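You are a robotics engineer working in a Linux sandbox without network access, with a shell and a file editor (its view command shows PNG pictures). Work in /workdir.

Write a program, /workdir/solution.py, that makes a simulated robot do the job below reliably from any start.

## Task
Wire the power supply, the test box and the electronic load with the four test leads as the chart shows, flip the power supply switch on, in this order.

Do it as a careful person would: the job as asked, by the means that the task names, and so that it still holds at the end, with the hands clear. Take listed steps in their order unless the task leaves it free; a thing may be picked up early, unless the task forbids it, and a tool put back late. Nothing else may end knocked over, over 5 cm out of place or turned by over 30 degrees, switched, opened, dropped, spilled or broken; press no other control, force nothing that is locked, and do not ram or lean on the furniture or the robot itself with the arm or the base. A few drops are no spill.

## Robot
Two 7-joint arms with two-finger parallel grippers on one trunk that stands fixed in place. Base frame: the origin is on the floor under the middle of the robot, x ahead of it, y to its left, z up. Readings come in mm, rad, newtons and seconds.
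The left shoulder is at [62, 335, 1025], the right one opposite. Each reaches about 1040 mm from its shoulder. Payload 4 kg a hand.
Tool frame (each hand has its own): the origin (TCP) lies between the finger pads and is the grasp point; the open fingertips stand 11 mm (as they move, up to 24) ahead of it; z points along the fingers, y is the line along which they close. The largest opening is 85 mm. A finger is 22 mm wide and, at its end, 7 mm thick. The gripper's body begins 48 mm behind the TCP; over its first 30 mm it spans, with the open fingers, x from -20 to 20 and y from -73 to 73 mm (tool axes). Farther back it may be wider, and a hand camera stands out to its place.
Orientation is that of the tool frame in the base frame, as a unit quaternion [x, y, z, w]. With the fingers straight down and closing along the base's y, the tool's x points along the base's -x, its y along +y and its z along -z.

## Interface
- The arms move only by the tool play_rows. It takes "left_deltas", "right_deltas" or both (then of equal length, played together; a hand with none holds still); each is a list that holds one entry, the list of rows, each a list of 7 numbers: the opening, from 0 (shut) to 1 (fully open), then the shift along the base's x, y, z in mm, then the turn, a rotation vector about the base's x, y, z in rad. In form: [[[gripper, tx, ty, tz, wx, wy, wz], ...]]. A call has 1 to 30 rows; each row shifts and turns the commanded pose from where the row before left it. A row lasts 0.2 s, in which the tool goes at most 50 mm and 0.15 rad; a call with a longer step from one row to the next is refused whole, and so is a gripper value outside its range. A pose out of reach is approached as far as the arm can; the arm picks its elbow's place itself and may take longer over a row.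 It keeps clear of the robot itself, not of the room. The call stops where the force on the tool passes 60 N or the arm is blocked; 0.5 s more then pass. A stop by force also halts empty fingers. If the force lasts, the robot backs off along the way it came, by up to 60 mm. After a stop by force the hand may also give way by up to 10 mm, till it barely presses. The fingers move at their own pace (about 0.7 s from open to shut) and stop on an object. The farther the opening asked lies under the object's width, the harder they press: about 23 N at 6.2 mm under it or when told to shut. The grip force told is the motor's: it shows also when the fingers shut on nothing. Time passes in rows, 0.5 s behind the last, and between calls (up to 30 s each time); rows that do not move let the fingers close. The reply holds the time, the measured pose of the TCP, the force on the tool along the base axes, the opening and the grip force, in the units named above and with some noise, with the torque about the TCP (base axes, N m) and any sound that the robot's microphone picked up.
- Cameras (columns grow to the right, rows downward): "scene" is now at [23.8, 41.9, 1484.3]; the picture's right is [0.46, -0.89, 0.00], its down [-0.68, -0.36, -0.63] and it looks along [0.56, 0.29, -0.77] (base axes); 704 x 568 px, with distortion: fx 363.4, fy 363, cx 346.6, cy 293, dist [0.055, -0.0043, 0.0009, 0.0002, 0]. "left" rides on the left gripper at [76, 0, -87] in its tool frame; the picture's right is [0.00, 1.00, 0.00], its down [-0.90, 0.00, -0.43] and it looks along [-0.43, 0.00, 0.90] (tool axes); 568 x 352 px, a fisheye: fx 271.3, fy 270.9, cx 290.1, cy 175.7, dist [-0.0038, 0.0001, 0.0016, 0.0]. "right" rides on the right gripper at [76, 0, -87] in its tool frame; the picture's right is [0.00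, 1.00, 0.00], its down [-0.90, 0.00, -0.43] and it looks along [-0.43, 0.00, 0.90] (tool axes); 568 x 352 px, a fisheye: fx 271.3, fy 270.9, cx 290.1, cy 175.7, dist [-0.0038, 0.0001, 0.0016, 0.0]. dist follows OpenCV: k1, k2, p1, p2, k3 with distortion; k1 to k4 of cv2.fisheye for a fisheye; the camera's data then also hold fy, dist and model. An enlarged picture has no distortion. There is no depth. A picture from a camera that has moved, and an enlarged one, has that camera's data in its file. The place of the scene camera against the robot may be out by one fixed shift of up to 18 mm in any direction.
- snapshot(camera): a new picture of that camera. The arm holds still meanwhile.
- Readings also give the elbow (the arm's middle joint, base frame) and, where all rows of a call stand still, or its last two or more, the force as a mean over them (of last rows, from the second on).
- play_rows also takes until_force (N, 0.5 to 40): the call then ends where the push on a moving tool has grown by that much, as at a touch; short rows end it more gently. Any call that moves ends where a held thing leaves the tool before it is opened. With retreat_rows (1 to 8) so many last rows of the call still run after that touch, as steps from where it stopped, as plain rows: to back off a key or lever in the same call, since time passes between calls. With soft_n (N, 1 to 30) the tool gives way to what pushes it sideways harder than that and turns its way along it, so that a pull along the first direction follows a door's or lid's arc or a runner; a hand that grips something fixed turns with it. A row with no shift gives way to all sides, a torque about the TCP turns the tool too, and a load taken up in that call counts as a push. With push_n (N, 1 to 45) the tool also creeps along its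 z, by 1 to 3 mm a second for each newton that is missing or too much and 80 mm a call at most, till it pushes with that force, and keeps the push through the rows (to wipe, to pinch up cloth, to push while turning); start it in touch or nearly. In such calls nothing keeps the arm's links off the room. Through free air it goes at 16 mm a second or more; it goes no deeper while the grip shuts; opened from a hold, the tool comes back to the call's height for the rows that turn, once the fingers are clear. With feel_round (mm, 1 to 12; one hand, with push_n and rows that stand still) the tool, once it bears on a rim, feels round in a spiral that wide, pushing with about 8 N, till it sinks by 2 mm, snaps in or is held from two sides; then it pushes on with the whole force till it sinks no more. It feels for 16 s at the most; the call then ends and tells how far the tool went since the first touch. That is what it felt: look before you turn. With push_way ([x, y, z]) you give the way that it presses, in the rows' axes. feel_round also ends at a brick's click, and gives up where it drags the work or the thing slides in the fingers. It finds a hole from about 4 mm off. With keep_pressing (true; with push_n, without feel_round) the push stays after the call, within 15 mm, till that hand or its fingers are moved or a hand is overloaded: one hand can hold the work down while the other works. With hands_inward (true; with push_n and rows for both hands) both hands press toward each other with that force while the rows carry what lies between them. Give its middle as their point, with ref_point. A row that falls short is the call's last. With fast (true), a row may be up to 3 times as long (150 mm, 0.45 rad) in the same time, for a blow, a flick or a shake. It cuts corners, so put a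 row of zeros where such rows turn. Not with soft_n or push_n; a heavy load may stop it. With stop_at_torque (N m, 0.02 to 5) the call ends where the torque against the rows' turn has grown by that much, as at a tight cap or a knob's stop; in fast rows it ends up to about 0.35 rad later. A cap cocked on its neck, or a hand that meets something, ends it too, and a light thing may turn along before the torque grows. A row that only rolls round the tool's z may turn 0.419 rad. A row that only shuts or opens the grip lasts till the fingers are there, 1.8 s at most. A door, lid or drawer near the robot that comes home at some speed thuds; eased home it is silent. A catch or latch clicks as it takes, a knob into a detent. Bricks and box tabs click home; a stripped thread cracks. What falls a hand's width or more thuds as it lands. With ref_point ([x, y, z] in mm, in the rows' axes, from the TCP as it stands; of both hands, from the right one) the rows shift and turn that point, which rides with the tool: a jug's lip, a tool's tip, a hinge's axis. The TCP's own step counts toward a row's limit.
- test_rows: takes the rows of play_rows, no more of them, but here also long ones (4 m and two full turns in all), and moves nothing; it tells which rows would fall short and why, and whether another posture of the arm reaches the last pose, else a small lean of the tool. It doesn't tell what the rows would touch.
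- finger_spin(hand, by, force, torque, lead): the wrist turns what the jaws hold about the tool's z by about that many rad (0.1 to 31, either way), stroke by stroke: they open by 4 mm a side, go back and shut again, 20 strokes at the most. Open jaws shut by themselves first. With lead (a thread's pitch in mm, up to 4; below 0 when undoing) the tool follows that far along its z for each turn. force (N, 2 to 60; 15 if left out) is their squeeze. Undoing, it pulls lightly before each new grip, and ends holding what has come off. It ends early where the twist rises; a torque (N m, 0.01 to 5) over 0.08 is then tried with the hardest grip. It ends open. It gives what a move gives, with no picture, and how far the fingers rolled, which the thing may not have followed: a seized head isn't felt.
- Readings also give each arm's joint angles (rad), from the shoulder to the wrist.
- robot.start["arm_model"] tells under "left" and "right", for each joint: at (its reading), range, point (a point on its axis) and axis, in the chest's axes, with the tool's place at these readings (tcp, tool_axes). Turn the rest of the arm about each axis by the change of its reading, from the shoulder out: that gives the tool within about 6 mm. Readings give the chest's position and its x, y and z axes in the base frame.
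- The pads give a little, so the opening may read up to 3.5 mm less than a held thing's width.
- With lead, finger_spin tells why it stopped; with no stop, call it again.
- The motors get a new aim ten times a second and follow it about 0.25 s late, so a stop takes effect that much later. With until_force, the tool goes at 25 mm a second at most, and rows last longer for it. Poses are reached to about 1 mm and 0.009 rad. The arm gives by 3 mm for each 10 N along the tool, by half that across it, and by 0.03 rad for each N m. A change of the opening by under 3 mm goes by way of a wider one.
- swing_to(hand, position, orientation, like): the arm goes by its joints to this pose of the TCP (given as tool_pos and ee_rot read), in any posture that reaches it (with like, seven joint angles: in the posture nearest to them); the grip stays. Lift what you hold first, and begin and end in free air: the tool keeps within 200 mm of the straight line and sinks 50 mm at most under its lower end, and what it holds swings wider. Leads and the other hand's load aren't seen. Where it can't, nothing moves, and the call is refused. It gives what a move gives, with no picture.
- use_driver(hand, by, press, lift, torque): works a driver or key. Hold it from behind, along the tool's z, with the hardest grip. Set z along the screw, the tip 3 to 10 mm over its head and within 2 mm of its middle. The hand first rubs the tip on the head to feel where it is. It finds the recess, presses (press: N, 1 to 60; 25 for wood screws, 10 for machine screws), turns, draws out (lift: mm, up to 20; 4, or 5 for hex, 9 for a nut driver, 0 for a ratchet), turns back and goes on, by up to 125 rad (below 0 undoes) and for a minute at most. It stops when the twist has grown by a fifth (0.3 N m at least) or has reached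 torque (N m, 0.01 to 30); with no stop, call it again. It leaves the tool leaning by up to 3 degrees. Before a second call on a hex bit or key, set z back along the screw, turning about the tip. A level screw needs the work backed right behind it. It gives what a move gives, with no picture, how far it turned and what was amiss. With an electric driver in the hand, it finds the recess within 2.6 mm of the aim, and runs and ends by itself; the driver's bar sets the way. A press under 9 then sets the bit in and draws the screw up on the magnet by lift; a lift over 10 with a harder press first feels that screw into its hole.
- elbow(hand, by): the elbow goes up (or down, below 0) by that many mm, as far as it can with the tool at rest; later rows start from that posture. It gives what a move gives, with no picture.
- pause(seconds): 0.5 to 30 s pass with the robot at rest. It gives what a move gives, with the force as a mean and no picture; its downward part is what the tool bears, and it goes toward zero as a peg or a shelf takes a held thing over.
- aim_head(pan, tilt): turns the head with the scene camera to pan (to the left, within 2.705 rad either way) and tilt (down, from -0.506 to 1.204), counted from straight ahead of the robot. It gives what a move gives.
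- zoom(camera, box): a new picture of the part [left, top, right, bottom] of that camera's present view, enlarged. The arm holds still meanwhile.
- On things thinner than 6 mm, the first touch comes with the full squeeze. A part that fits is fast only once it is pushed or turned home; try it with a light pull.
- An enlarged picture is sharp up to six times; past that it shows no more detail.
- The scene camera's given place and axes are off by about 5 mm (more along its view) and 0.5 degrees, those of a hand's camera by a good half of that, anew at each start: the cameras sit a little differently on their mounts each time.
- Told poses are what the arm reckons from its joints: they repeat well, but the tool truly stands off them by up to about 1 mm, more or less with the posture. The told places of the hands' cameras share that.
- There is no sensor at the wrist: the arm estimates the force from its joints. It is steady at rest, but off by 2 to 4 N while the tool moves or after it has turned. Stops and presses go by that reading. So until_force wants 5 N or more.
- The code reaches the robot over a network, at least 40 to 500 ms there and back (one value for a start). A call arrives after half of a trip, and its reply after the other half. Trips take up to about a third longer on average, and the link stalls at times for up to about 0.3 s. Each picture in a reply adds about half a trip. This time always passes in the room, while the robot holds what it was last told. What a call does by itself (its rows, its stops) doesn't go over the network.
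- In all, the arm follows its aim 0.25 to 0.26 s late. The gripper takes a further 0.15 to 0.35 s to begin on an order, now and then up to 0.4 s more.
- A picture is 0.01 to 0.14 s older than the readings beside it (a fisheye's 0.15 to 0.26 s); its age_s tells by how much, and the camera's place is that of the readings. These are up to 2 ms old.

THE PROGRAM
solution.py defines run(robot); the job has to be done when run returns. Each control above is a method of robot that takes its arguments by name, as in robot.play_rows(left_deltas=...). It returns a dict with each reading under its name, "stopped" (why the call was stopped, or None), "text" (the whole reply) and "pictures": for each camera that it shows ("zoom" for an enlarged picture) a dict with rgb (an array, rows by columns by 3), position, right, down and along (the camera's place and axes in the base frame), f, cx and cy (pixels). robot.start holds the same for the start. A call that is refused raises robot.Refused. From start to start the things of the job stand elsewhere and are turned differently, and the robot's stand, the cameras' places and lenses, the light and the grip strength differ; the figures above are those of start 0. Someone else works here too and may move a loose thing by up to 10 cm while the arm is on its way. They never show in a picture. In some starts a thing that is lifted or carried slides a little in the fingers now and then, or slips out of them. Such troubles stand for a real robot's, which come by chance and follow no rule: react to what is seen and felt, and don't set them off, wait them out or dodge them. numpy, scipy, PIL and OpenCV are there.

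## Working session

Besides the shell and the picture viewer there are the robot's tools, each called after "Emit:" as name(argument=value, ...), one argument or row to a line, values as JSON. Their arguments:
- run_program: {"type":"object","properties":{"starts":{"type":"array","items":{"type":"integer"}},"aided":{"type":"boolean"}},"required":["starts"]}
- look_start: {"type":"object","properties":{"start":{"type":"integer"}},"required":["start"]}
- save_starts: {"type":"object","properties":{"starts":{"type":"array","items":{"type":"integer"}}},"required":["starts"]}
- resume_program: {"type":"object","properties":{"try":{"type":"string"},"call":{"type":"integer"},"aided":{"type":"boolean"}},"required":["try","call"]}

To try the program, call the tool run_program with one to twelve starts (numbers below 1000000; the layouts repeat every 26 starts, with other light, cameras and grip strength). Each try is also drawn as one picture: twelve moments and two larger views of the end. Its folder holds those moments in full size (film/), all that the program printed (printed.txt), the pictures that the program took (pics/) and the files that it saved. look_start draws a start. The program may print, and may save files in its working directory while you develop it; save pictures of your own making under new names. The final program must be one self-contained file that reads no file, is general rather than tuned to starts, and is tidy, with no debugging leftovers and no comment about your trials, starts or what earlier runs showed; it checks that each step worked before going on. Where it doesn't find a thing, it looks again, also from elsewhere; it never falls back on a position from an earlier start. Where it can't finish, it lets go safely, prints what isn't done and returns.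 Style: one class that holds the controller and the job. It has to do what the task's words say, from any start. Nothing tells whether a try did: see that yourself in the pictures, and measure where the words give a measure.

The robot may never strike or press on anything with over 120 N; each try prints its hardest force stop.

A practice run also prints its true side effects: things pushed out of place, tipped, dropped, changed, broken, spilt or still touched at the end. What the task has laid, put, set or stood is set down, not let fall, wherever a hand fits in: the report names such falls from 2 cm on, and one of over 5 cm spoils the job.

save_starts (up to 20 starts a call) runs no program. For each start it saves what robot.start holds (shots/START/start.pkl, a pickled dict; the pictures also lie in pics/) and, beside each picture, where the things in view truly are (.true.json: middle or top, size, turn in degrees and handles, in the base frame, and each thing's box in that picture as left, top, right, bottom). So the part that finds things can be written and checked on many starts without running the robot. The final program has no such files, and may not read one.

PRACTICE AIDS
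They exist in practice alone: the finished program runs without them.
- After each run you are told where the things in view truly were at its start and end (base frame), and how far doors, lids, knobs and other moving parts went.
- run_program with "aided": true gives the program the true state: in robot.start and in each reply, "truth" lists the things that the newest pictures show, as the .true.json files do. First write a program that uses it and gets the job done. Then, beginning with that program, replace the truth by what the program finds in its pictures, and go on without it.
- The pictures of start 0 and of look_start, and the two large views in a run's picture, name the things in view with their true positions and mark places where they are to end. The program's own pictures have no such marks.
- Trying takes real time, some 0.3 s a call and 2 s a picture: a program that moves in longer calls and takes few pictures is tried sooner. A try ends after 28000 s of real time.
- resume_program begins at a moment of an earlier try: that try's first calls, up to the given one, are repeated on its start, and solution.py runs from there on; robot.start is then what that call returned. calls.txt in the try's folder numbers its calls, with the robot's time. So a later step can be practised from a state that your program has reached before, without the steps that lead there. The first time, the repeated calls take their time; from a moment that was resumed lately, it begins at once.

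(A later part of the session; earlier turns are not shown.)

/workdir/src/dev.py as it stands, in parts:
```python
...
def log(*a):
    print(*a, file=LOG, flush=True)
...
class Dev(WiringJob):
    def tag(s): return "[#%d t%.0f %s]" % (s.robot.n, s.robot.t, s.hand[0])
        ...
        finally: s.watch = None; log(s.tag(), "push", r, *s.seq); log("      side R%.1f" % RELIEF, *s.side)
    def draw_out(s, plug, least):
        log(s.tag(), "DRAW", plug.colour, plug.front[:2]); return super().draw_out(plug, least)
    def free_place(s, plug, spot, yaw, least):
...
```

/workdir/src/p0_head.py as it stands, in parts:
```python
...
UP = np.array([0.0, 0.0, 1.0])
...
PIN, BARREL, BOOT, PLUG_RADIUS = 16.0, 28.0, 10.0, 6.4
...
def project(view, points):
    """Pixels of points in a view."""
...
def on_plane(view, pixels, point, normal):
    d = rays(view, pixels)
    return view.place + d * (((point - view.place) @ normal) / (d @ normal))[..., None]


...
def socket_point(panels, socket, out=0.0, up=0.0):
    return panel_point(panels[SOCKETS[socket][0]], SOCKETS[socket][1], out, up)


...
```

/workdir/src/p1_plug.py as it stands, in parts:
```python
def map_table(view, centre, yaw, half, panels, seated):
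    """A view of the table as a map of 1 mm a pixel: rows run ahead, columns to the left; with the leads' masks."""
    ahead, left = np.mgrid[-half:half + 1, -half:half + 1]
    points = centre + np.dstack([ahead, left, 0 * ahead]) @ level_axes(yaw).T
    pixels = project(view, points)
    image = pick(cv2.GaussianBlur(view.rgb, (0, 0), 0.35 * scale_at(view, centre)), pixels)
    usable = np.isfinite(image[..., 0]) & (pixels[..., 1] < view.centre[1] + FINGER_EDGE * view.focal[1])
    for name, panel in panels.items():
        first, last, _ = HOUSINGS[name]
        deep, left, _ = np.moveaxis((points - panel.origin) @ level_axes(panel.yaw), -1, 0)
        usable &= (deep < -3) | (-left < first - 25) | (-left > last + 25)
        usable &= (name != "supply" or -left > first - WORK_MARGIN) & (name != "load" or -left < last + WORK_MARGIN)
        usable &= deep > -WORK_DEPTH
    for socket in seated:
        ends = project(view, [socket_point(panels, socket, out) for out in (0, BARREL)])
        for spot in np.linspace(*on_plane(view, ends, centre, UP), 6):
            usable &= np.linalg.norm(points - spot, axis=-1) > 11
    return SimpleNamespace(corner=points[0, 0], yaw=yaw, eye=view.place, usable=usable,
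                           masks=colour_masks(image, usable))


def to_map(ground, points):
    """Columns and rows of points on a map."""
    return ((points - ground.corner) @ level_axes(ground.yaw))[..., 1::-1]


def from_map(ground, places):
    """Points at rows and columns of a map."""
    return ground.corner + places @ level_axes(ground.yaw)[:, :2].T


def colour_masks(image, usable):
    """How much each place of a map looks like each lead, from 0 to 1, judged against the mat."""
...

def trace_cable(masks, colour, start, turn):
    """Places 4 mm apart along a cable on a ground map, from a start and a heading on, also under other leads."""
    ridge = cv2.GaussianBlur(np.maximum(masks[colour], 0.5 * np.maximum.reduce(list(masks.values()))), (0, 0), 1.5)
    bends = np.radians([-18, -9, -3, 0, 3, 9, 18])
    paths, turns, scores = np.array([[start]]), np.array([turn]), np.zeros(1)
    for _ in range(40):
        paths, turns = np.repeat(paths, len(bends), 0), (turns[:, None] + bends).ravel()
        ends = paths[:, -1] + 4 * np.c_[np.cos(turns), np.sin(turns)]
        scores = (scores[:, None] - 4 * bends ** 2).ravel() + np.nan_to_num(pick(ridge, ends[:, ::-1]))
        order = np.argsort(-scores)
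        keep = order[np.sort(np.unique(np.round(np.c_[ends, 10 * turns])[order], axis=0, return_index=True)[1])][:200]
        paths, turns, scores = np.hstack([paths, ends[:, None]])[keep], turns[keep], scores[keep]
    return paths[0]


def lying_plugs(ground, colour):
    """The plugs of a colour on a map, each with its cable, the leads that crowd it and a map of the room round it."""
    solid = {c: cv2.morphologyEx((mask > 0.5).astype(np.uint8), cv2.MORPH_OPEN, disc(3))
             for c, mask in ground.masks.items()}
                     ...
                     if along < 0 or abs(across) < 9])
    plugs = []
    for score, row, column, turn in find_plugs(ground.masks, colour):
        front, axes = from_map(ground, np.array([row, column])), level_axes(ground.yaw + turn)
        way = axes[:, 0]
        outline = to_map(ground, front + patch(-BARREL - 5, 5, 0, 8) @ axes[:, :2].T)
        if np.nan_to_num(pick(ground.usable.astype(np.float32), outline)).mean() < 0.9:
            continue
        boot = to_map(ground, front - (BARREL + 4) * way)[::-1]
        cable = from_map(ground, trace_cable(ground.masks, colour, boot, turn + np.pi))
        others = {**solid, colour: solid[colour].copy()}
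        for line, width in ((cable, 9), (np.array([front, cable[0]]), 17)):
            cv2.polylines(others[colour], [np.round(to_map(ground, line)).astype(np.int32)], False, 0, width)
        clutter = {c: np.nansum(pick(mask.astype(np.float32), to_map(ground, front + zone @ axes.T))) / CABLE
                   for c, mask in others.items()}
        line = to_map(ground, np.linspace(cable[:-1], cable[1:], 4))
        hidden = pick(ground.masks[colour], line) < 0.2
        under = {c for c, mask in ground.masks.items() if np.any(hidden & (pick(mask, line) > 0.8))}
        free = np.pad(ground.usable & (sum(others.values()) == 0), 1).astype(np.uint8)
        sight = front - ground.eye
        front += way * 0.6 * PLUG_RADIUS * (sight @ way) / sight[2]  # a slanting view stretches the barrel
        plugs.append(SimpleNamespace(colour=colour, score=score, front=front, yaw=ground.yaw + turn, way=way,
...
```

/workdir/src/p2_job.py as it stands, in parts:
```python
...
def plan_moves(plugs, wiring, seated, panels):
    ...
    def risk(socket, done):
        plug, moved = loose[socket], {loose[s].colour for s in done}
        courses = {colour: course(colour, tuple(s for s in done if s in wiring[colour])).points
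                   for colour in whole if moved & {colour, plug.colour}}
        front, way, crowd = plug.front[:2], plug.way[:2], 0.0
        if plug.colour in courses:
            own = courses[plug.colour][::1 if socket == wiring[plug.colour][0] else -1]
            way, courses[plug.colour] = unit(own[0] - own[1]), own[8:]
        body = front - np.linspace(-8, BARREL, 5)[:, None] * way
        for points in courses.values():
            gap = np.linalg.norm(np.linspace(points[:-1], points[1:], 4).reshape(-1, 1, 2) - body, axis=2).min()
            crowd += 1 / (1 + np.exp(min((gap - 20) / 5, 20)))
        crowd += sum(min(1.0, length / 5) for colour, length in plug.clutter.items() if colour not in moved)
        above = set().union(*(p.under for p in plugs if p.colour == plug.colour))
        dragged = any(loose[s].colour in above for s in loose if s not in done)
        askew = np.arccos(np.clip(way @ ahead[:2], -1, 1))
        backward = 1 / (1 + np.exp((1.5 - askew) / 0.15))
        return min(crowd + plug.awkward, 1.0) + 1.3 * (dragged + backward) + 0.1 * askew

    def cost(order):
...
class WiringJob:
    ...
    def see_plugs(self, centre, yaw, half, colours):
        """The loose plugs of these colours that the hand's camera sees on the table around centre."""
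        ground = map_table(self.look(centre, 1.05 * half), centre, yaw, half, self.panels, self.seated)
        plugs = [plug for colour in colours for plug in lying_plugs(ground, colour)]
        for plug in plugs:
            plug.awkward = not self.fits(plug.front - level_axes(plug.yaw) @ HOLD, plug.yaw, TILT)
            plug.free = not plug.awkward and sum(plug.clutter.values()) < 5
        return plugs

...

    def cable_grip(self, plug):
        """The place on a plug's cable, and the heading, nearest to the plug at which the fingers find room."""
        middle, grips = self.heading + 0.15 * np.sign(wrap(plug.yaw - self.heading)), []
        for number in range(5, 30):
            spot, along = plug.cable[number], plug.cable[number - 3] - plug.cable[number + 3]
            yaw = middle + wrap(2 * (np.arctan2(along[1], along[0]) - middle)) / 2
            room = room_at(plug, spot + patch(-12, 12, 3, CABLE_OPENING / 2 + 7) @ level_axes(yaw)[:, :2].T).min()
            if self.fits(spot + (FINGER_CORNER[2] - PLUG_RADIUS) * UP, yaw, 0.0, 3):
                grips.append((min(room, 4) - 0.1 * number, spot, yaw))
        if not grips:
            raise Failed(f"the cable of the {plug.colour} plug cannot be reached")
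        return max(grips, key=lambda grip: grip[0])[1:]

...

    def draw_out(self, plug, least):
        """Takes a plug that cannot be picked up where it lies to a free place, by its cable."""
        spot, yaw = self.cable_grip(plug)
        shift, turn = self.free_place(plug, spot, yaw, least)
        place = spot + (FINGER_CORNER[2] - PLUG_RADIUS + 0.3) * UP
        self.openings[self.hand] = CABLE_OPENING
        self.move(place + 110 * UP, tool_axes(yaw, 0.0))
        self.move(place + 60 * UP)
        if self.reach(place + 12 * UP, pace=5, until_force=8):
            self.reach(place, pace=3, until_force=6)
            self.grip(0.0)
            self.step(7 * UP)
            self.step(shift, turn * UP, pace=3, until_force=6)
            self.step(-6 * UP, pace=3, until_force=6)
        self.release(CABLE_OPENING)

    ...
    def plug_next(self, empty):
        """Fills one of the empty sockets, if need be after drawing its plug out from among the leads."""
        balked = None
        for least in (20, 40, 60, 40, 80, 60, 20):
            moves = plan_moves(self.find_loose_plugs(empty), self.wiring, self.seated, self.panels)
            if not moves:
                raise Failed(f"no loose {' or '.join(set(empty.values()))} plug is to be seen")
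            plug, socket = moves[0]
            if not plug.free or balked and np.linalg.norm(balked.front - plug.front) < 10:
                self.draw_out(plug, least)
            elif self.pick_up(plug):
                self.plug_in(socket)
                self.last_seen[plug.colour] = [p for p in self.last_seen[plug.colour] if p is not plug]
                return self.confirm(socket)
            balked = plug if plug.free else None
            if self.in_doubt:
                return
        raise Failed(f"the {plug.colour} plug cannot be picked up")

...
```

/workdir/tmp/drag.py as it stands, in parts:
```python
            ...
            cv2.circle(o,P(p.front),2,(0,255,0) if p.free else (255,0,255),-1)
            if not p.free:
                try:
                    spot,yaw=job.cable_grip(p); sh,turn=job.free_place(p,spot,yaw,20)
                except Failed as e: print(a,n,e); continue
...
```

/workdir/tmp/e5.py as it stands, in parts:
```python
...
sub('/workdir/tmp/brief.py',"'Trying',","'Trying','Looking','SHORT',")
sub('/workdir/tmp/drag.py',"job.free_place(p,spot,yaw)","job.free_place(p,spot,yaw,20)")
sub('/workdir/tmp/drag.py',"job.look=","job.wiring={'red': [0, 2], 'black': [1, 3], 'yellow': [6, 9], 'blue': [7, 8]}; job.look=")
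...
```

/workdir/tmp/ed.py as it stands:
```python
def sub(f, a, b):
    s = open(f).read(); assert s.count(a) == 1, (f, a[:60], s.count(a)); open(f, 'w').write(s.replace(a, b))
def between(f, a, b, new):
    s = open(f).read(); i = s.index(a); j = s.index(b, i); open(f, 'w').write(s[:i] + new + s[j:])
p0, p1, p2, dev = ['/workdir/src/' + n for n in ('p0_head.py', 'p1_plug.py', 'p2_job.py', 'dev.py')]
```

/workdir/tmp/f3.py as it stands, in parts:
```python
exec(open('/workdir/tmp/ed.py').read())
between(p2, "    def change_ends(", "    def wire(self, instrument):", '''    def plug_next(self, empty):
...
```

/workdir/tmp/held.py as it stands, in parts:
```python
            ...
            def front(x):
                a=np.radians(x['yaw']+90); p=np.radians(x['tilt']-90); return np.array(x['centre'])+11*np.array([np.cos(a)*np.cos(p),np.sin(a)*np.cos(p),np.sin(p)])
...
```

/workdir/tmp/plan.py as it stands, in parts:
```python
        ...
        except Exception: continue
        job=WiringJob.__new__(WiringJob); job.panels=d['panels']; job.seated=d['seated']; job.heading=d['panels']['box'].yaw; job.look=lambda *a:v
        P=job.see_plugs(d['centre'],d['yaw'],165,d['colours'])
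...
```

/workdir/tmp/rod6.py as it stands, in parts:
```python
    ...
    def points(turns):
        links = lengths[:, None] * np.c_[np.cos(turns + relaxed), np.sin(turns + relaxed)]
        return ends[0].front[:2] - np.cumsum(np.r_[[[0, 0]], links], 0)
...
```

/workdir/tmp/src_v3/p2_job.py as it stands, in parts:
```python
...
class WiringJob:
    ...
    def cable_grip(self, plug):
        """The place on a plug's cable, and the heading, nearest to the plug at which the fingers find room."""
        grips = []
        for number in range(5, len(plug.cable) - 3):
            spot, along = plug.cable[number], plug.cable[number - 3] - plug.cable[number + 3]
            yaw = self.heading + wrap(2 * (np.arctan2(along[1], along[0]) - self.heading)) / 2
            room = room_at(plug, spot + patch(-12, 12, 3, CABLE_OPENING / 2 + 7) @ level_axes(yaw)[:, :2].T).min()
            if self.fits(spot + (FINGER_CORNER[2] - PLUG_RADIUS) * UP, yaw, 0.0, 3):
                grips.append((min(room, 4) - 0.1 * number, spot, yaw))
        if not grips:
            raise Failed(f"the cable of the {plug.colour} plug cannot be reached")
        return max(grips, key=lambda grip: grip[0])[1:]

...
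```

```bash
cd /workdir && cat > tmp/f4.py <<'E'
exec(open('/workdir/tmp/ed.py').read())
sub(p1, """    for socket in seated:
        ends = project(view, [socket_point(panels, socket, out) for out in (0, BARREL)])
        for spot in np.linspace(*on_plane(view, ends, centre, UP), 6):
            usable &= np.linalg.norm(points - spot, axis=-1) > 11
    return SimpleNamespace(corner=points[0, 0], yaw=yaw, eye=view.place, usable=usable,
                           masks=colour_masks(image, usable))
""", """    boots = {}
    for socket in seated:
        ends = project(view, [socket_point(panels, socket, out) for out in (0, BARREL, BARREL + BOOT)])
        front, back, boots[socket] = on_plane(view, ends, centre, UP)
        for spot in np.linspace(front, back, 6):
            usable &= np.linalg.norm(points - spot, axis=-1) > 11
    return SimpleNamespace(corner=points[0, 0], yaw=yaw, eye=view.place, usable=usable, boots=boots,
                           heading=panels["box"].yaw, masks=colour_masks(image, usable))
""")
between(p1, "def trace_cable(", "    bends = np.radians", '''def draw_line(ground, image, points, value, width):
    cv2.polylines(image, [np.round(to_map(ground, points)).astype(np.int32)], False, value, width)


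def trace_cable(ground, ridge, start, yaw, count):
    """So many points 4 mm apart along the smoothest ridge on a map, from a start and a heading on."""
    ridge = cv2.GaussianBlur(ridge, (0, 0), 1.5)
''')
sub(p1, """    paths, turns, scores = np.array([[start]]), np.array([turn]), np.zeros(1)
    for _ in range(40):
""", """    paths, turns, scores = np.array([[to_map(ground, start)[::-1]]]), np.array([yaw - ground.yaw]), np.zeros(1)
    for _ in range(count):
""")
sub(p1, """    return paths[0]


def lying_plugs(ground, colour):
    \"\"\"The plugs of a colour on a map, each with its cable, the leads that crowd it and a map of the room round it.\"\"\"
""", """    return from_map(ground, paths[0])


def lying_plugs(ground, colour, sockets):
    \"\"\"A lead's loose plugs on a map, each with its cable, the leads that crowd it and a map of the room round it.\"\"\"
    ridge = np.maximum(ground.masks[colour], 0.5 * np.maximum.reduce(list(ground.masks.values())))
    for socket in ground.boots.keys() & sockets:
        hanging = trace_cable(ground, ridge, ground.boots[socket], ground.heading + np.pi, 26)
        draw_line(ground, ridge, hanging, 0.2, 6)
""")
sub(p1, """        boot = to_map(ground, front - (BARREL + 4) * way)[::-1]
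        cable = from_map(ground, trace_cable(ground.masks, colour, boot, turn + np.pi))
        others = {**solid, colour: solid[colour].copy()}
        for line, width in ((cable, 9), (np.array([front, cable[0]]), 17)):
            cv2.polylines(others[colour], [np.round(to_map(ground, line)).astype(np.int32)], False, 0, width)
""", """        cable = trace_cable(ground, ridge, front - (BARREL + 4) * way, ground.yaw + turn + np.pi, 40)
        others = {**solid, colour: solid[colour].copy()}
        draw_line(ground, others[colour], cable, 0, 9)
        draw_line(ground, others[colour], np.array([front, cable[0]]), 0, 17)
""")
sub(p2, "lying_plugs(ground, colour)]", "lying_plugs(ground, colour, self.wiring[colour])]")
sub(p2, """        return min(crowd + plug.awkward, 1.0) + 1.3 * (dragged + backward) + 0.1 * askew
""", """        tethered = plug.colour in moved or not seated.isdisjoint(wiring[plug.colour])
        return (crowd + plug.awkward) * (1 + 0.3 * tethered) + 2 * (dragged + backward) + 0.1 * askew
""")
sub(p2, '''    def cable_grip(self, plug):
        """The place on a plug's cable, and the heading, nearest to the plug at which the fingers find room."""
''', '''    def cable_grip(self, plug, behind):
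        """The place on a plug's cable, about so far behind it, and the heading at which the fingers find room."""
''')
sub(p2, "for number in range(5, 30):", "for number in range(5, len(plug.cable) - 3):")
sub(p2, "min(room, 4) - 0.1 * number,", "min(room, 4) - 0.025 * abs(4 * number - behind),")
sub(p2, '''    def draw_out(self, plug, least):
''', '''    def draw_out(self, plug, behind, least):
''')
sub(p2, "spot, yaw = self.cable_grip(plug)", "spot, yaw = self.cable_grip(plug, behind)")
sub(p2, "for least in (20, 40, 60, 40, 80, 60, 20):", "for behind, least in ((20, 20), (20, 40), (20, 60), (80, 40), (130, 60), (20, 80), (50, 20)):")
sub(p2, "self.draw_out(plug, least)", "self.draw_out(plug, behind, least)")
sub(dev, """    def draw_out(s, plug, least):
        log(s.tag(), "DRAW", plug.colour, plug.front[:2]); return super().draw_out(plug, least)""", """    def draw_out(s, plug, *a):
        log(s.tag(), "DRAW", plug.colour, plug.front[:2]); return super().draw_out(plug, *a)""")
for f in ('plan','rod5'):
    s=open('/workdir/tmp/%s.py'%f).read().replace("job.look=lambda","job.wiring=W; job.look=lambda"); open('/workdir/tmp/%s.py'%f,'w').write(s)
s=open('/workdir/tmp/drag.py').read().replace("job.cable_grip(p)","job.cable_grip(p,20)").replace("            if not p.free:\n","            if not p.free:\n                for q in p.cable: cv2.circle(o,P(q),1,(255,255,255),-1)\n"); open('/workdir/tmp/drag.py','w').write(s)
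E
python3 tmp/f4.py && python3 tmp/plan.py 1 > tmp/plan_d.txt; paste <(cut -d' ' -f1-3 tmp/plan_c.txt) <(cut -d'{' -f1 tmp/plan_d.txt) | awk '$2!=$5'; python3 tmp/drag.py 4 022_139:79,106,119 020_113:109,143 020_124:102 020_115:246 022_155:244
```

```text
1 2310 0.12	0 9687 1.19 [0.03, 0.06, 1.29, 0.1] 
1 9687 0.56	1 2310 0.13 [0.0, 0.06, 0.06, 0.05] 
2 0231 0.78	1 9687 0.72 [0.06, 0.07, 0.01, 0.84] 
2 7689 0.33	2 0231 0.96 [0.03, 0.09, 0.09, 1.12] 
3 1023 0.57	2 7689 0.39 [0.06, 0.0, 0.25, 0.19] 
3 9768 0.98	3 2310 0.7 [0.03, 0.47, 0.07, 0.29] 
4 1023 0.19	3 9768 0.79 [0.0, 0.02, 0.01, 1.1] 
4 9687 1.34	4 1023 0.22 [0.02, 0.01, 0.06, 0.21] 
5 1023 0.18	4 9687 2.22 [0.0, 0.07, 0.66, 2.33] 
5 6897 0.39	5 1023 0.21 [0.03, 0.0, 0.16, 0.08] 
6 2310 0.71	5 6897 0.46 [0.01, 0.05, 0.19, 0.35] 
6 9876 0.12	6 2310 0.88 [0.03, 0.02, 0.09, 1.09] 
7 1023 0.46	6 9876 0.13 [0.02, 0.03, 0.03, 0.07] 
7 9876 0.72	7 1023 0.57 [0.01, 0.01, 0.12, 0.65] 
8 1023 0.5	7 9876 0.91 [0.07, 0.02, 0.03, 1.14] 
8 7689 0.24	8 1023 0.52 [0.04, 0.35, 0.09, 0.14] 
9 0231 0.93	8 7689 0.28 [0.0, 0.08, 0.2, 0.07] 
10 2310 0.14	9 0231 1.16 [0.07, 0.16, 0.01, 1.34] 
10 9768 0.06	10 2310 0.15 [0.01, 0.03, 0.11, 0.04] 
11 3021 0.81	10 9768 0.07 [0.0, 0.01, 0.02, 0.07] 
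11 9687 0.62	11 3021 0.92 [0.0, 0.36, 0.65, 0.12] 
12 1023 0.54	11 6987 2.42 [0.46, 0.08, 1.02, 1.53] 
12 7689 0.23	12 1023 0.67 [0.02, 0.01, 0.06, 0.84] 
13 2310 0.14	12 7689 0.27 [0.04, 0.02, 0.1, 0.21] 
13 9687 1.04	13 2310 0.15 [0.01, 0.03, 0.1, 0.06] 
14 2310 0.18	13 9687 1.06 [0.06, 0.11, 1.03, 0.12] 
14 7689 0.68	14 2310 0.21 [0.0, 0.05, 0.06, 0.16] 
15 2310 0.2	14 7689 0.85 [0.0, 0.02, 0.92, 0.13] 
15 9867 0.16	15 2310 0.22 [0.04, 0.02, 0.07, 0.15] 
16 1023 0.19	15 9867 0.17 [0.02, 0.04, 0.02, 0.14] 
16 7968 0.25	16 1023 0.21 [0.02, 0.04, 0.11, 0.09] 
17 1023 0.87	16 7968 0.3 [0.01, 0.03, 0.03, 0.34] 
17 6987 0.67	17 1023 1.1 [0.06, 0.07, 0.07, 1.31] 
18 3102 0.81	17 6987 0.78 [0.05, 0.2, 0.2, 0.55] 
18 6897 0.61	18 3102 1.01 [0.03, 0.07, 0.02, 1.29] 
20 2031 0.92	18 6897 0.71 [0.05, 0.2, 0.45, 0.17] 
20 9867 0.73	19 1023 0.27 [0.02, 0.06, 0.08, 0.19] 
22 1023 0.47	19 9768 0.6 [0.01, 0.04, 0.07, 0.71] 
22 9867 0.36	20 2031 0.93 [0.05, 0.02, 0.97, 0.13] 
	20 6987 0.8 [0.05, 0.11, 0.52, 0.34] 
	21 2310 0.64 [0.03, 0.01, 0.08, 0.77] 
	21 9867 2.18 [0.0, 0.58, 1.0, 1.23] 
	22 1023 0.57 [0.06, 0.01, 0.1, 0.61] 
	22 9867 0.42 [0.02, 0.06, 0.05, 0.44] 
	23 2310 0.51 [0.02, 0.04, 0.07, 0.57] 
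	23 7698 0.86 [0.0, 0.3, 0.14, 0.66] 
	24 1023 0.2 [0.04, 0.04, 0.12, 0.03] 
	24 9876 1.43 [0.04, 0.69, 0.43, 0.61] 
	25 2310 0.21 [0.0, 0.09, 0.06, 0.11] 
	25 9867 0.55 [0.0, 0.05, 0.2, 0.48] 
```

View /workdir/tmp/a.png

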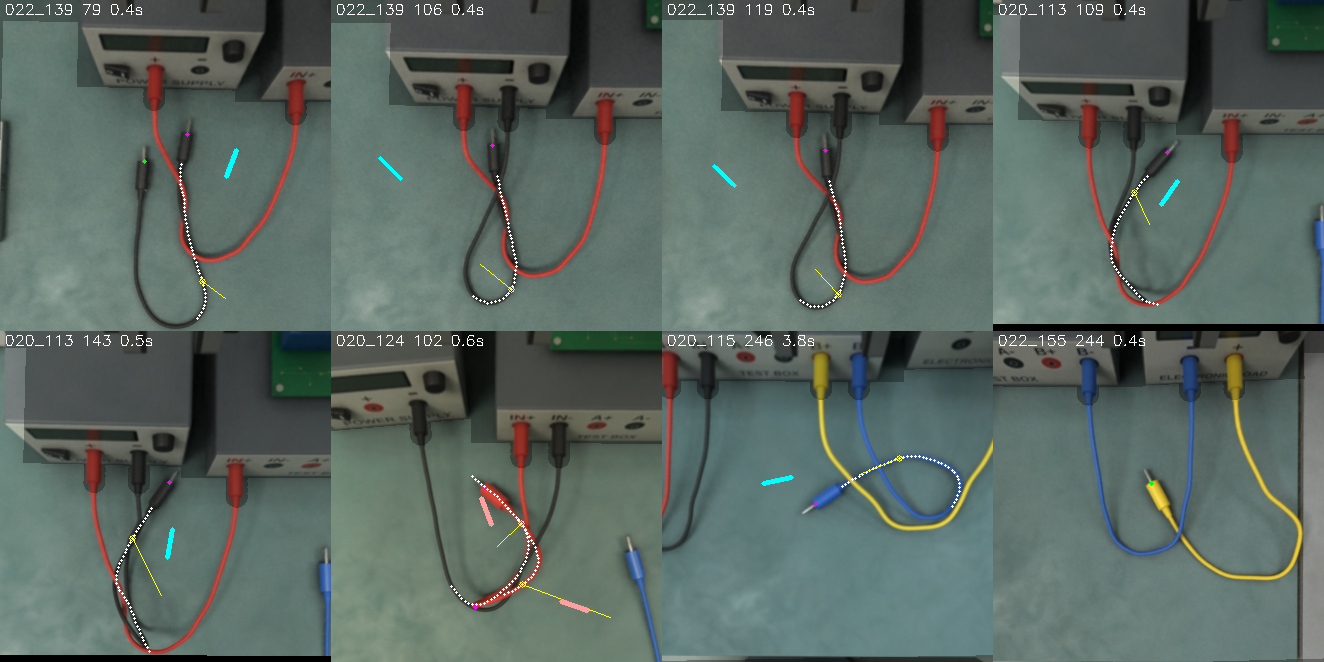

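```bash
cd /workdir && ls && wc -l src/*.py && cat build.sh && cat src/p0_head.py
```

```text
__pycache__
build.sh
pics
runs
shots
solution.py
src
start0
tmp
  171 src/dev.py
  298 src/p0_head.py
  247 src/p1_plug.py
  672 src/p2_job.py
 1388 total
#!/bin/sh
cd /workdir
if [ "$1" = dev ]; then cat src/p*.py src/dev.py > solution.py; else cat src/p*.py > solution.py; fi
python3 -m py_compile solution.py && wc -l solution.py
"""Wire the power supply, the test box and the electronic load as the chart shows, then switch the supply on.

Lengths are in mm and angles in rad, in the robot's base frame. A plug's pose is the middle of its barrel's
front face and the way its pin points. A panel's pose is its leftmost socket and the heading into the panel.
"""
import functools
import itertools
from types import SimpleNamespace

import cv2
import numpy as np
from scipy.optimize import least_squares
from scipy.spatial.transform import Rotation

UP = np.array([0.0, 0.0, 1.0])
SIDE = {"left": 1, "right": -1}

# The ten sockets from left to right, as on the chart: instrument, place along its panel, red or not, label.
SOCKETS = [("supply", 0, True, "+"), ("supply", 40, False, "-"),
           ("box", 0, True, "IN+"), ("box", 34, False, "IN-"), ("box", 68, True, "A+"),
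           ("box", 102, False, "A-"), ("box", 136, True, "B+"), ("box", 170, False, "B-"),
           ("load", 0, False, "-"), ("load", 40, True, "+")]
HOUSINGS = {"supply": (-54, 82, 104), "box": (-23, 193, 122), "load": (-42, 94, 104)}  # from, to, height
SOCKET_HEIGHT, SOCKET_RADIUS = 42.0, 8.5
LEANS = {1: 0.24, 2: -0.24, 7: 0.24, 9: 0.24}  # socket: the lean that keeps the hand off a knob or a neighbour
ROCKER = -34.0           # the rocker's pivot along the supply's panel
PIN, BARREL, BOOT, PLUG_RADIUS = 16.0, 28.0, 10.0, 6.4
CABLE, CABLE_LENGTH = 4.0, 328.0

TILT = np.radians(20)    # the fingers slant forward so that the hand stays off the panels
HOLD = np.array([23.0, 0.0, -20.2])  # from the TCP to a held plug's front: ahead, to the left, up
FINGER_CORNER = np.array([-11.0, 0.0, 24.0])  # the shut fingertips' leading corner, in the tool's axes
FINGER_DROP = 26.5       # from the TCP down to the slanted fingers' lowest corner
FULL_OPENING, NARROW_OPENING, CABLE_OPENING = 85.0, 22.0, 14.0
FINGER_EDGE = 0.1        # a hand camera sees the gripper beyond this slope below its middle
FREE_WRIST = [-1.2, 0.5, -1.4, 2.0, -2.4, -0.85, -0.6]  # joint angles that leave the last joint room to turn
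GIVE = 0.55              # of the arm, in mm for each newton along a plug
RELIEF = 0.2             # how far the hand yields sideways while it pushes, in mm for each newton
SAFE_PUSH = {"supply": 17.0, "box": 14.5, "load": 17.0}  # newtons that leave an instrument in its place
WORK_MARGIN, WORK_DEPTH = 100.0, 290.0  # plugs are looked for up to so far beside and in front of the instruments
STANDOFF = PIN + 24      # from a panel to a held plug's front, for aiming
CARRY_OUT = 85.0         # the same while the plug is carried along the panels


class Failed(Exception):
    """A step did not work."""


def unit(v):
    return v / np.linalg.norm(v, axis=-1, keepdims=True)


def wrap(angle):
    return (angle + np.pi) % (2 * np.pi) - np.pi


def level_axes(yaw):
    """Columns: ahead, to the left and up, for a heading."""
    return Rotation.from_euler("z", yaw).as_matrix()


def tool_axes(yaw, tilt, lean=0.0):
    """Fingers down and slanted toward the heading, the camera behind them, the wrist leaned to the left."""
    return Rotation.from_euler("ZXY", [yaw, -lean, -tilt]).as_matrix() @ np.diag([-1.0, 1.0, -1.0])


def panel_point(panel, along, out=0.0, up=0.0):
    """The point so far to the right of a panel's first socket, in front of it and above it."""
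    return panel.origin + level_axes(panel.yaw) @ np.array([-out, -along, up])


def make_view(picture):
    u, _, vt = np.linalg.svd(np.array([picture[k] for k in ("right", "down", "along")], float).T)
    return SimpleNamespace(rgb=np.asarray(picture["rgb"], np.float32), place=np.array(picture["position"], float),
                           axes=u @ vt, focal=np.array([picture["f"], picture.get("fy", picture["f"])]),
                           centre=np.array([picture["cx"], picture["cy"]]), model=picture.get("model"),
                           dist=np.array(picture.get("dist", []), float))


def remounted(view, error):
    """A view with its camera shifted and turned, in its own axes, by the error of its mount."""
    return SimpleNamespace(**{**vars(view), "place": view.place + view.axes @ error[:3],
                              "axes": view.axes @ Rotation.from_rotvec(error[3:]).as_matrix()})


def scale_at(view, point):
    """Pixels for each mm, at a point in a view."""
    offset = point - view.place
    return view.focal[0] / (np.linalg.norm(offset) if view.model == "fisheye" else offset @ view.axes[:, 2])


def project(view, points):
    """Pixels of points in a view."""
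    q = (np.asarray(points, float) - view.place) @ view.axes
    if view.model == "fisheye":
        radius = np.linalg.norm(q[..., :2], axis=-1, keepdims=True) + 1e-9
        t = np.arctan2(radius, q[..., 2:])
        flat = q[..., :2] / radius * t * (1 + sum(k * t ** (2 * i + 2) for i, k in enumerate(view.dist)))
    else:
        flat = q[..., :2] / np.maximum(q[..., 2:], 1e-3)
    return flat * view.focal + view.centre


def rays(view, pixels):
    """Unit directions through pixels of a view."""
    flat = (np.asarray(pixels, float) - view.centre) / view.focal
    if view.model == "fisheye":
        flat = cv2.fisheye.undistortPoints(flat.reshape(-1, 1, 2), np.eye(3), view.dist).reshape(flat.shape)
    return unit(np.concatenate([flat, np.ones_like(flat[..., :1])], -1) @ view.axes.T)


def on_plane(view, pixels, point, normal):
    d = rays(view, pixels)
    return view.place + d * (((point - view.place) @ normal) / (d @ normal))[..., None]


def pick(image, pixels):
    """Values of an image at an array of pixels; nan outside it."""
    pixels = np.asarray(pixels, np.float32)
    grid = pixels.reshape(-1, pixels.shape[-2], 2)
    values = cv2.remap(image, grid, None, cv2.INTER_LINEAR, borderValue=(np.nan,) * 4)
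    return values.reshape(pixels.shape[:-1] + image.shape[2:])


def disc(diameter):
    return cv2.getStructuringElement(cv2.MORPH_ELLIPSE, (int(diameter) | 1,) * 2)


def find_dots(view, size):
    """Round red or black marks on a light ground, about size pixels across; also the view's ink (1 = ground)."""
    image = cv2.GaussianBlur(view.rgb, (0, 0), 0.6)
    ground = cv2.morphologyEx(image, cv2.MORPH_CLOSE, np.ones((int(1.7 * size) | 1,) * 2, np.uint8))
    ink = (image + 1) / (ground + 1)
    dots = []
    for level in (0.55, 0.45, 0.65):
        mask = (ink.min(2) < level).astype(np.uint8)
        _, labels, stats, _ = cv2.connectedComponentsWithStats(1 - mask, connectivity=4)
        mask[stats[labels, cv2.CC_STAT_AREA] < 0.2 * size ** 2] = 1
        mask = cv2.morphologyEx(mask, cv2.MORPH_OPEN, disc(0.3 * size))
        for outline in cv2.findContours(mask, cv2.RETR_LIST, cv2.CHAIN_APPROX_NONE)[0]:
            if len(outline) < 14:
                continue
            centre, (short, long), turn = cv2.fitEllipse(outline)
            fill = cv2.contourArea(outline) / (np.pi * short * long / 4 + 1e-6)
            if not (0.4 * size < long < 1.6 * size and short > 0.35 * long and fill > 0.9):
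                continue
            if any(np.linalg.norm(d.pixel - centre) < long / 2 for d in dots):
                continue
            a = np.linspace(0, 2 * np.pi, 16, endpoint=False)
            rim = np.c_[(short + 1) * np.cos(a), (long + 1) * np.sin(a)] / 2 @ level_axes(np.radians(turn))[:2, :2].T
            inner, face, outer = (np.median(pick(ink, centre + k * rim), 0) for k in (0.08, 0.65, 1.4))
            if face[1] < 0.55 and outer.min() > 0.7:
                dots.append(SimpleNamespace(pixel=np.array(centre), size=long, red=face[0] > 1.8 * face[1] + 0.05,
                                            hollow=inner[0] < 0.75 * face[0]))
    return dots, ink


def find_rows(view, dots):
    """All runs of six evenly spaced dots on a line that go red, black, red, black, red, black."""
    if len(dots) < 6:
        return []
    q = rays(view, [d.pixel for d in dots]) @ view.axes
    flat = q[:, :2] / q[:, 2:] * view.focal
    red = np.array([d.red for d in dots])
    rows = []
    for first, second in itertools.product(np.flatnonzero(red), np.flatnonzero(~red)):
        row = [first, second]
        if not 1.1 < np.linalg.norm(dots[first].pixel - dots[second].pixel) / dots[first].size < 3.2:
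            continue
        while len(row) < 6:
            step = flat[row[-1]] - flat[row[-2]]
            off = (flat - flat[row[-1]] - step) @ np.array([step, [-step[1], step[0]]]).T / (step @ step)
            miss = np.hypot(off[:, 0] / 0.3, off[:, 1] / 0.1) + (red == red[row[-1]])
            if miss.min() >= 1:
                break
            row.append(miss.argmin())
        if len(row) == 6:
            rows.append([dots[i] for i in row])
    return rows


def find_panels(view, size):
    """The poses of those instruments whose sockets a view shows; the test box has to be among them."""
    dots, _ = find_dots(view, size)
    rows = [r for r in find_rows(view, dots) if sum(d.hollow for d in r[::2]) >= 2]
    if len(rows) != 1:
        return {}
    pixels = np.array([d.pixel for d in rows[0]])
    places = [s[1] for s in SOCKETS if s[0] == "box"]
    ends = on_plane(view, pixels[[0, -1]], view.place - UP, UP) - view.place
    ends *= places[-1] / np.linalg.norm(ends[1] - ends[0])

    def pose(x):
        return SimpleNamespace(origin=x[:3], yaw=x[3])

    fit = least_squares(lambda x: (project(view, [panel_point(pose(x), a) for a in places]) - pixels).ravel(),
                        [*(view.place + ends[0]), np.arctan2(*(ends[1] - ends[0])[1::-1]) + np.pi / 2])
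    if np.abs(fit.fun).max() > 0.15 * size:
        return {}
    panels = {"box": pose(fit.x)}
    spots = on_plane(view, [d.pixel for d in dots], fit.x[:3], UP)
    for i, j in itertools.permutations(range(len(dots)), 2):
        step = spots[j] - spots[i]
        yaw = np.arctan2(step[1], step[0]) + np.pi / 2
        deep, left, _ = (spots[i] - fit.x[:3]) @ level_axes(fit.x[3])
        if abs(np.linalg.norm(step) - 40) > 4 or abs(wrap(yaw - fit.x[3])) > 0.5 or abs(deep) > 100:
            continue
        if 70 < left < 300 and dots[i].red and dots[i].hollow and not dots[j].red:
            panels["supply"] = pose([spots[i][0], spots[i][1], spots[i][2], yaw] * np.ones(4))
        if 200 < -left < 430 and dots[j].red and dots[j].hollow and not dots[i].red:
            panels["load"] = pose([spots[i][0], spots[i][1], spots[i][2], yaw] * np.ones(4))
    return panels


def read_chart(view, size):
    """The wiring that the chart in a view shows, as colour -> its two sockets; None if it is not readable."""
    dots, ink = find_dots(view, size)
    inks = {"red": (0.9, 0.2, 0.2), "yellow": (0.95, 0.8, 0.2), "blue": (0.2, 0.4, 0.9), "black": (0.2, 0.2, 0.2),
            None: (0.95, 0.95, 0.95)}
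    for row in find_rows(view, dots):
        step = (row[-1].pixel - row[0].pixel) / 5
        frame = np.array([step, [-step[1], step[0]]])
        spots = [(d.pixel - row[0].pixel) @ frame.T / (step @ step) for d in dots]
        line = sorted((i for i, s in enumerate(spots) if abs(s[1]) < 0.2 and -5 < s[0] < 10), key=lambda i: spots[i][0])
        if [dots[i].red for i in line] != [s[2] for s in SOCKETS]:
            continue
        wiring = {}
        for socket, i in enumerate(line):
            paths = np.linspace(0.5, 1.3, 15)[:, None] * np.c_[np.linspace(-0.4, 0.4, 33), np.ones(33)][:, None]
            seen = np.nan_to_num(np.median(pick(ink, dots[i].pixel + paths @ frame), 1), nan=1.0)
            darkest = seen[seen.min(1).argmin()]
            colour = min(inks, key=lambda c: np.linalg.norm(darkest - inks[c]))
            if colour:
                wiring.setdefault(colour, []).append(socket)
        if len(wiring) == 4 and all(len(ends) == 2 for ends in wiring.values()):
            return wiring
    return None


def socket_pixel(view, middle, yaw, share):
    """The exact pixel of a socket near middle, from its disc's rim; None unless that share of the rim is seen."""
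    a = np.linspace(0, 2 * np.pi, 60, endpoint=False)
    spokes, radii = np.c_[np.cos(a), np.sin(a)], np.arange(5.0, 11.6, 0.1)
    across = np.array([-level_axes(yaw)[:, 1], UP])
    for _ in range(3):
        pale = pick(view.rgb, project(view, middle + (spokes[:, None] * radii[:, None]) @ across))[..., 1:].min(-1)
        dark, light = pale[:, :12].mean(1), np.max(pale[:, 30:], 1)
        rise = pale > ((dark + light) / 2)[:, None]
        good = (light > 1.6 * dark) & (light > 0.6 * np.nanmax([0, *light])) & ~rise[:, 0]
        if good.mean() < 0.6 * share:
            return None
        rim = spokes[good] * radii[rise[good].argmax(1)][:, None]
        fit = least_squares(lambda x: np.r_[np.linalg.norm(rim - x[:2], axis=1) - x[2], x[2] - SOCKET_RADIUS],
                            [0, 0, SOCKET_RADIUS], loss="cauchy", f_scale=0.2)
        middle = middle + fit.x[:2] @ across
    if (np.abs(fit.fun) < 0.4).sum() < share * len(a) or abs(fit.x[2] - SOCKET_RADIUS) > 1:
        return None
    return project(view, middle)


def socket_point(panels, socket, out=0.0, up=0.0):
    return panel_point(panels[SOCKETS[socket][0]], SOCKETS[socket][1], out, up)


def sight_sockets(view, panels):
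    """Socket -> its exact pixel, for those sockets that a view shows near their expected places."""
    middle = on_plane(view, np.array(view.rgb.shape[1::-1]) / 2, panels["box"].origin, UP)
    size = 2 * SOCKET_RADIUS * scale_at(view, middle)
    dots, pixels = find_dots(view, size)[0], {}
    for socket, (instrument, _, red, _) in enumerate(SOCKETS):
        expected = socket_point(panels, socket)
        for dot in dots:
            if dot.red == red and np.linalg.norm(dot.pixel - project(view, expected)) < 0.9 * size:
                near = on_plane(view, dot.pixel, expected, view.axes[:, 2])
                pixel = socket_pixel(view, near, panels[instrument].yaw, 0.6)
                if pixel is not None:
                    pixels[socket] = pixel
    return pixels


def calibrate(sightings, panels, height, height_doubt):
    """The panels' poses and the mount's error that fit (view, socket, pixel) sightings best, and the misfit."""
    names = list(panels)

    def poses(x):
        return {name: SimpleNamespace(origin=panels[name].origin * [1, 1, 0] + [*(x[7:9] + p[:2]), x[6]],
                                      yaw=panels[name].yaw + p[2]) for name, p in zip(names, x[9:].reshape(-1, 3))}

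    def misfits(x):
        points = [socket_point(poses(x), socket) for _, socket, _ in sightings]
        return np.ravel([(project(remounted(view, x[:6]), point) - pixel) / scale_at(view, point)
                         for (view, _, pixel), point in zip(sightings, points)])

    guess = np.r_[np.zeros(6), height, np.zeros(2 + 3 * len(names))]
    doubt = np.r_[[4] * 3, [0.008] * 3, height_doubt, [30] * 2, [5, 5, 0.015] * len(names)]
    x = least_squares(lambda x: np.r_[misfits(x) / 0.3, (x - guess) / doubt], guess, loss="soft_l1", x_scale=doubt).x
    return poses(x), x[:6], np.sqrt(np.mean(misfits(x) ** 2))
```

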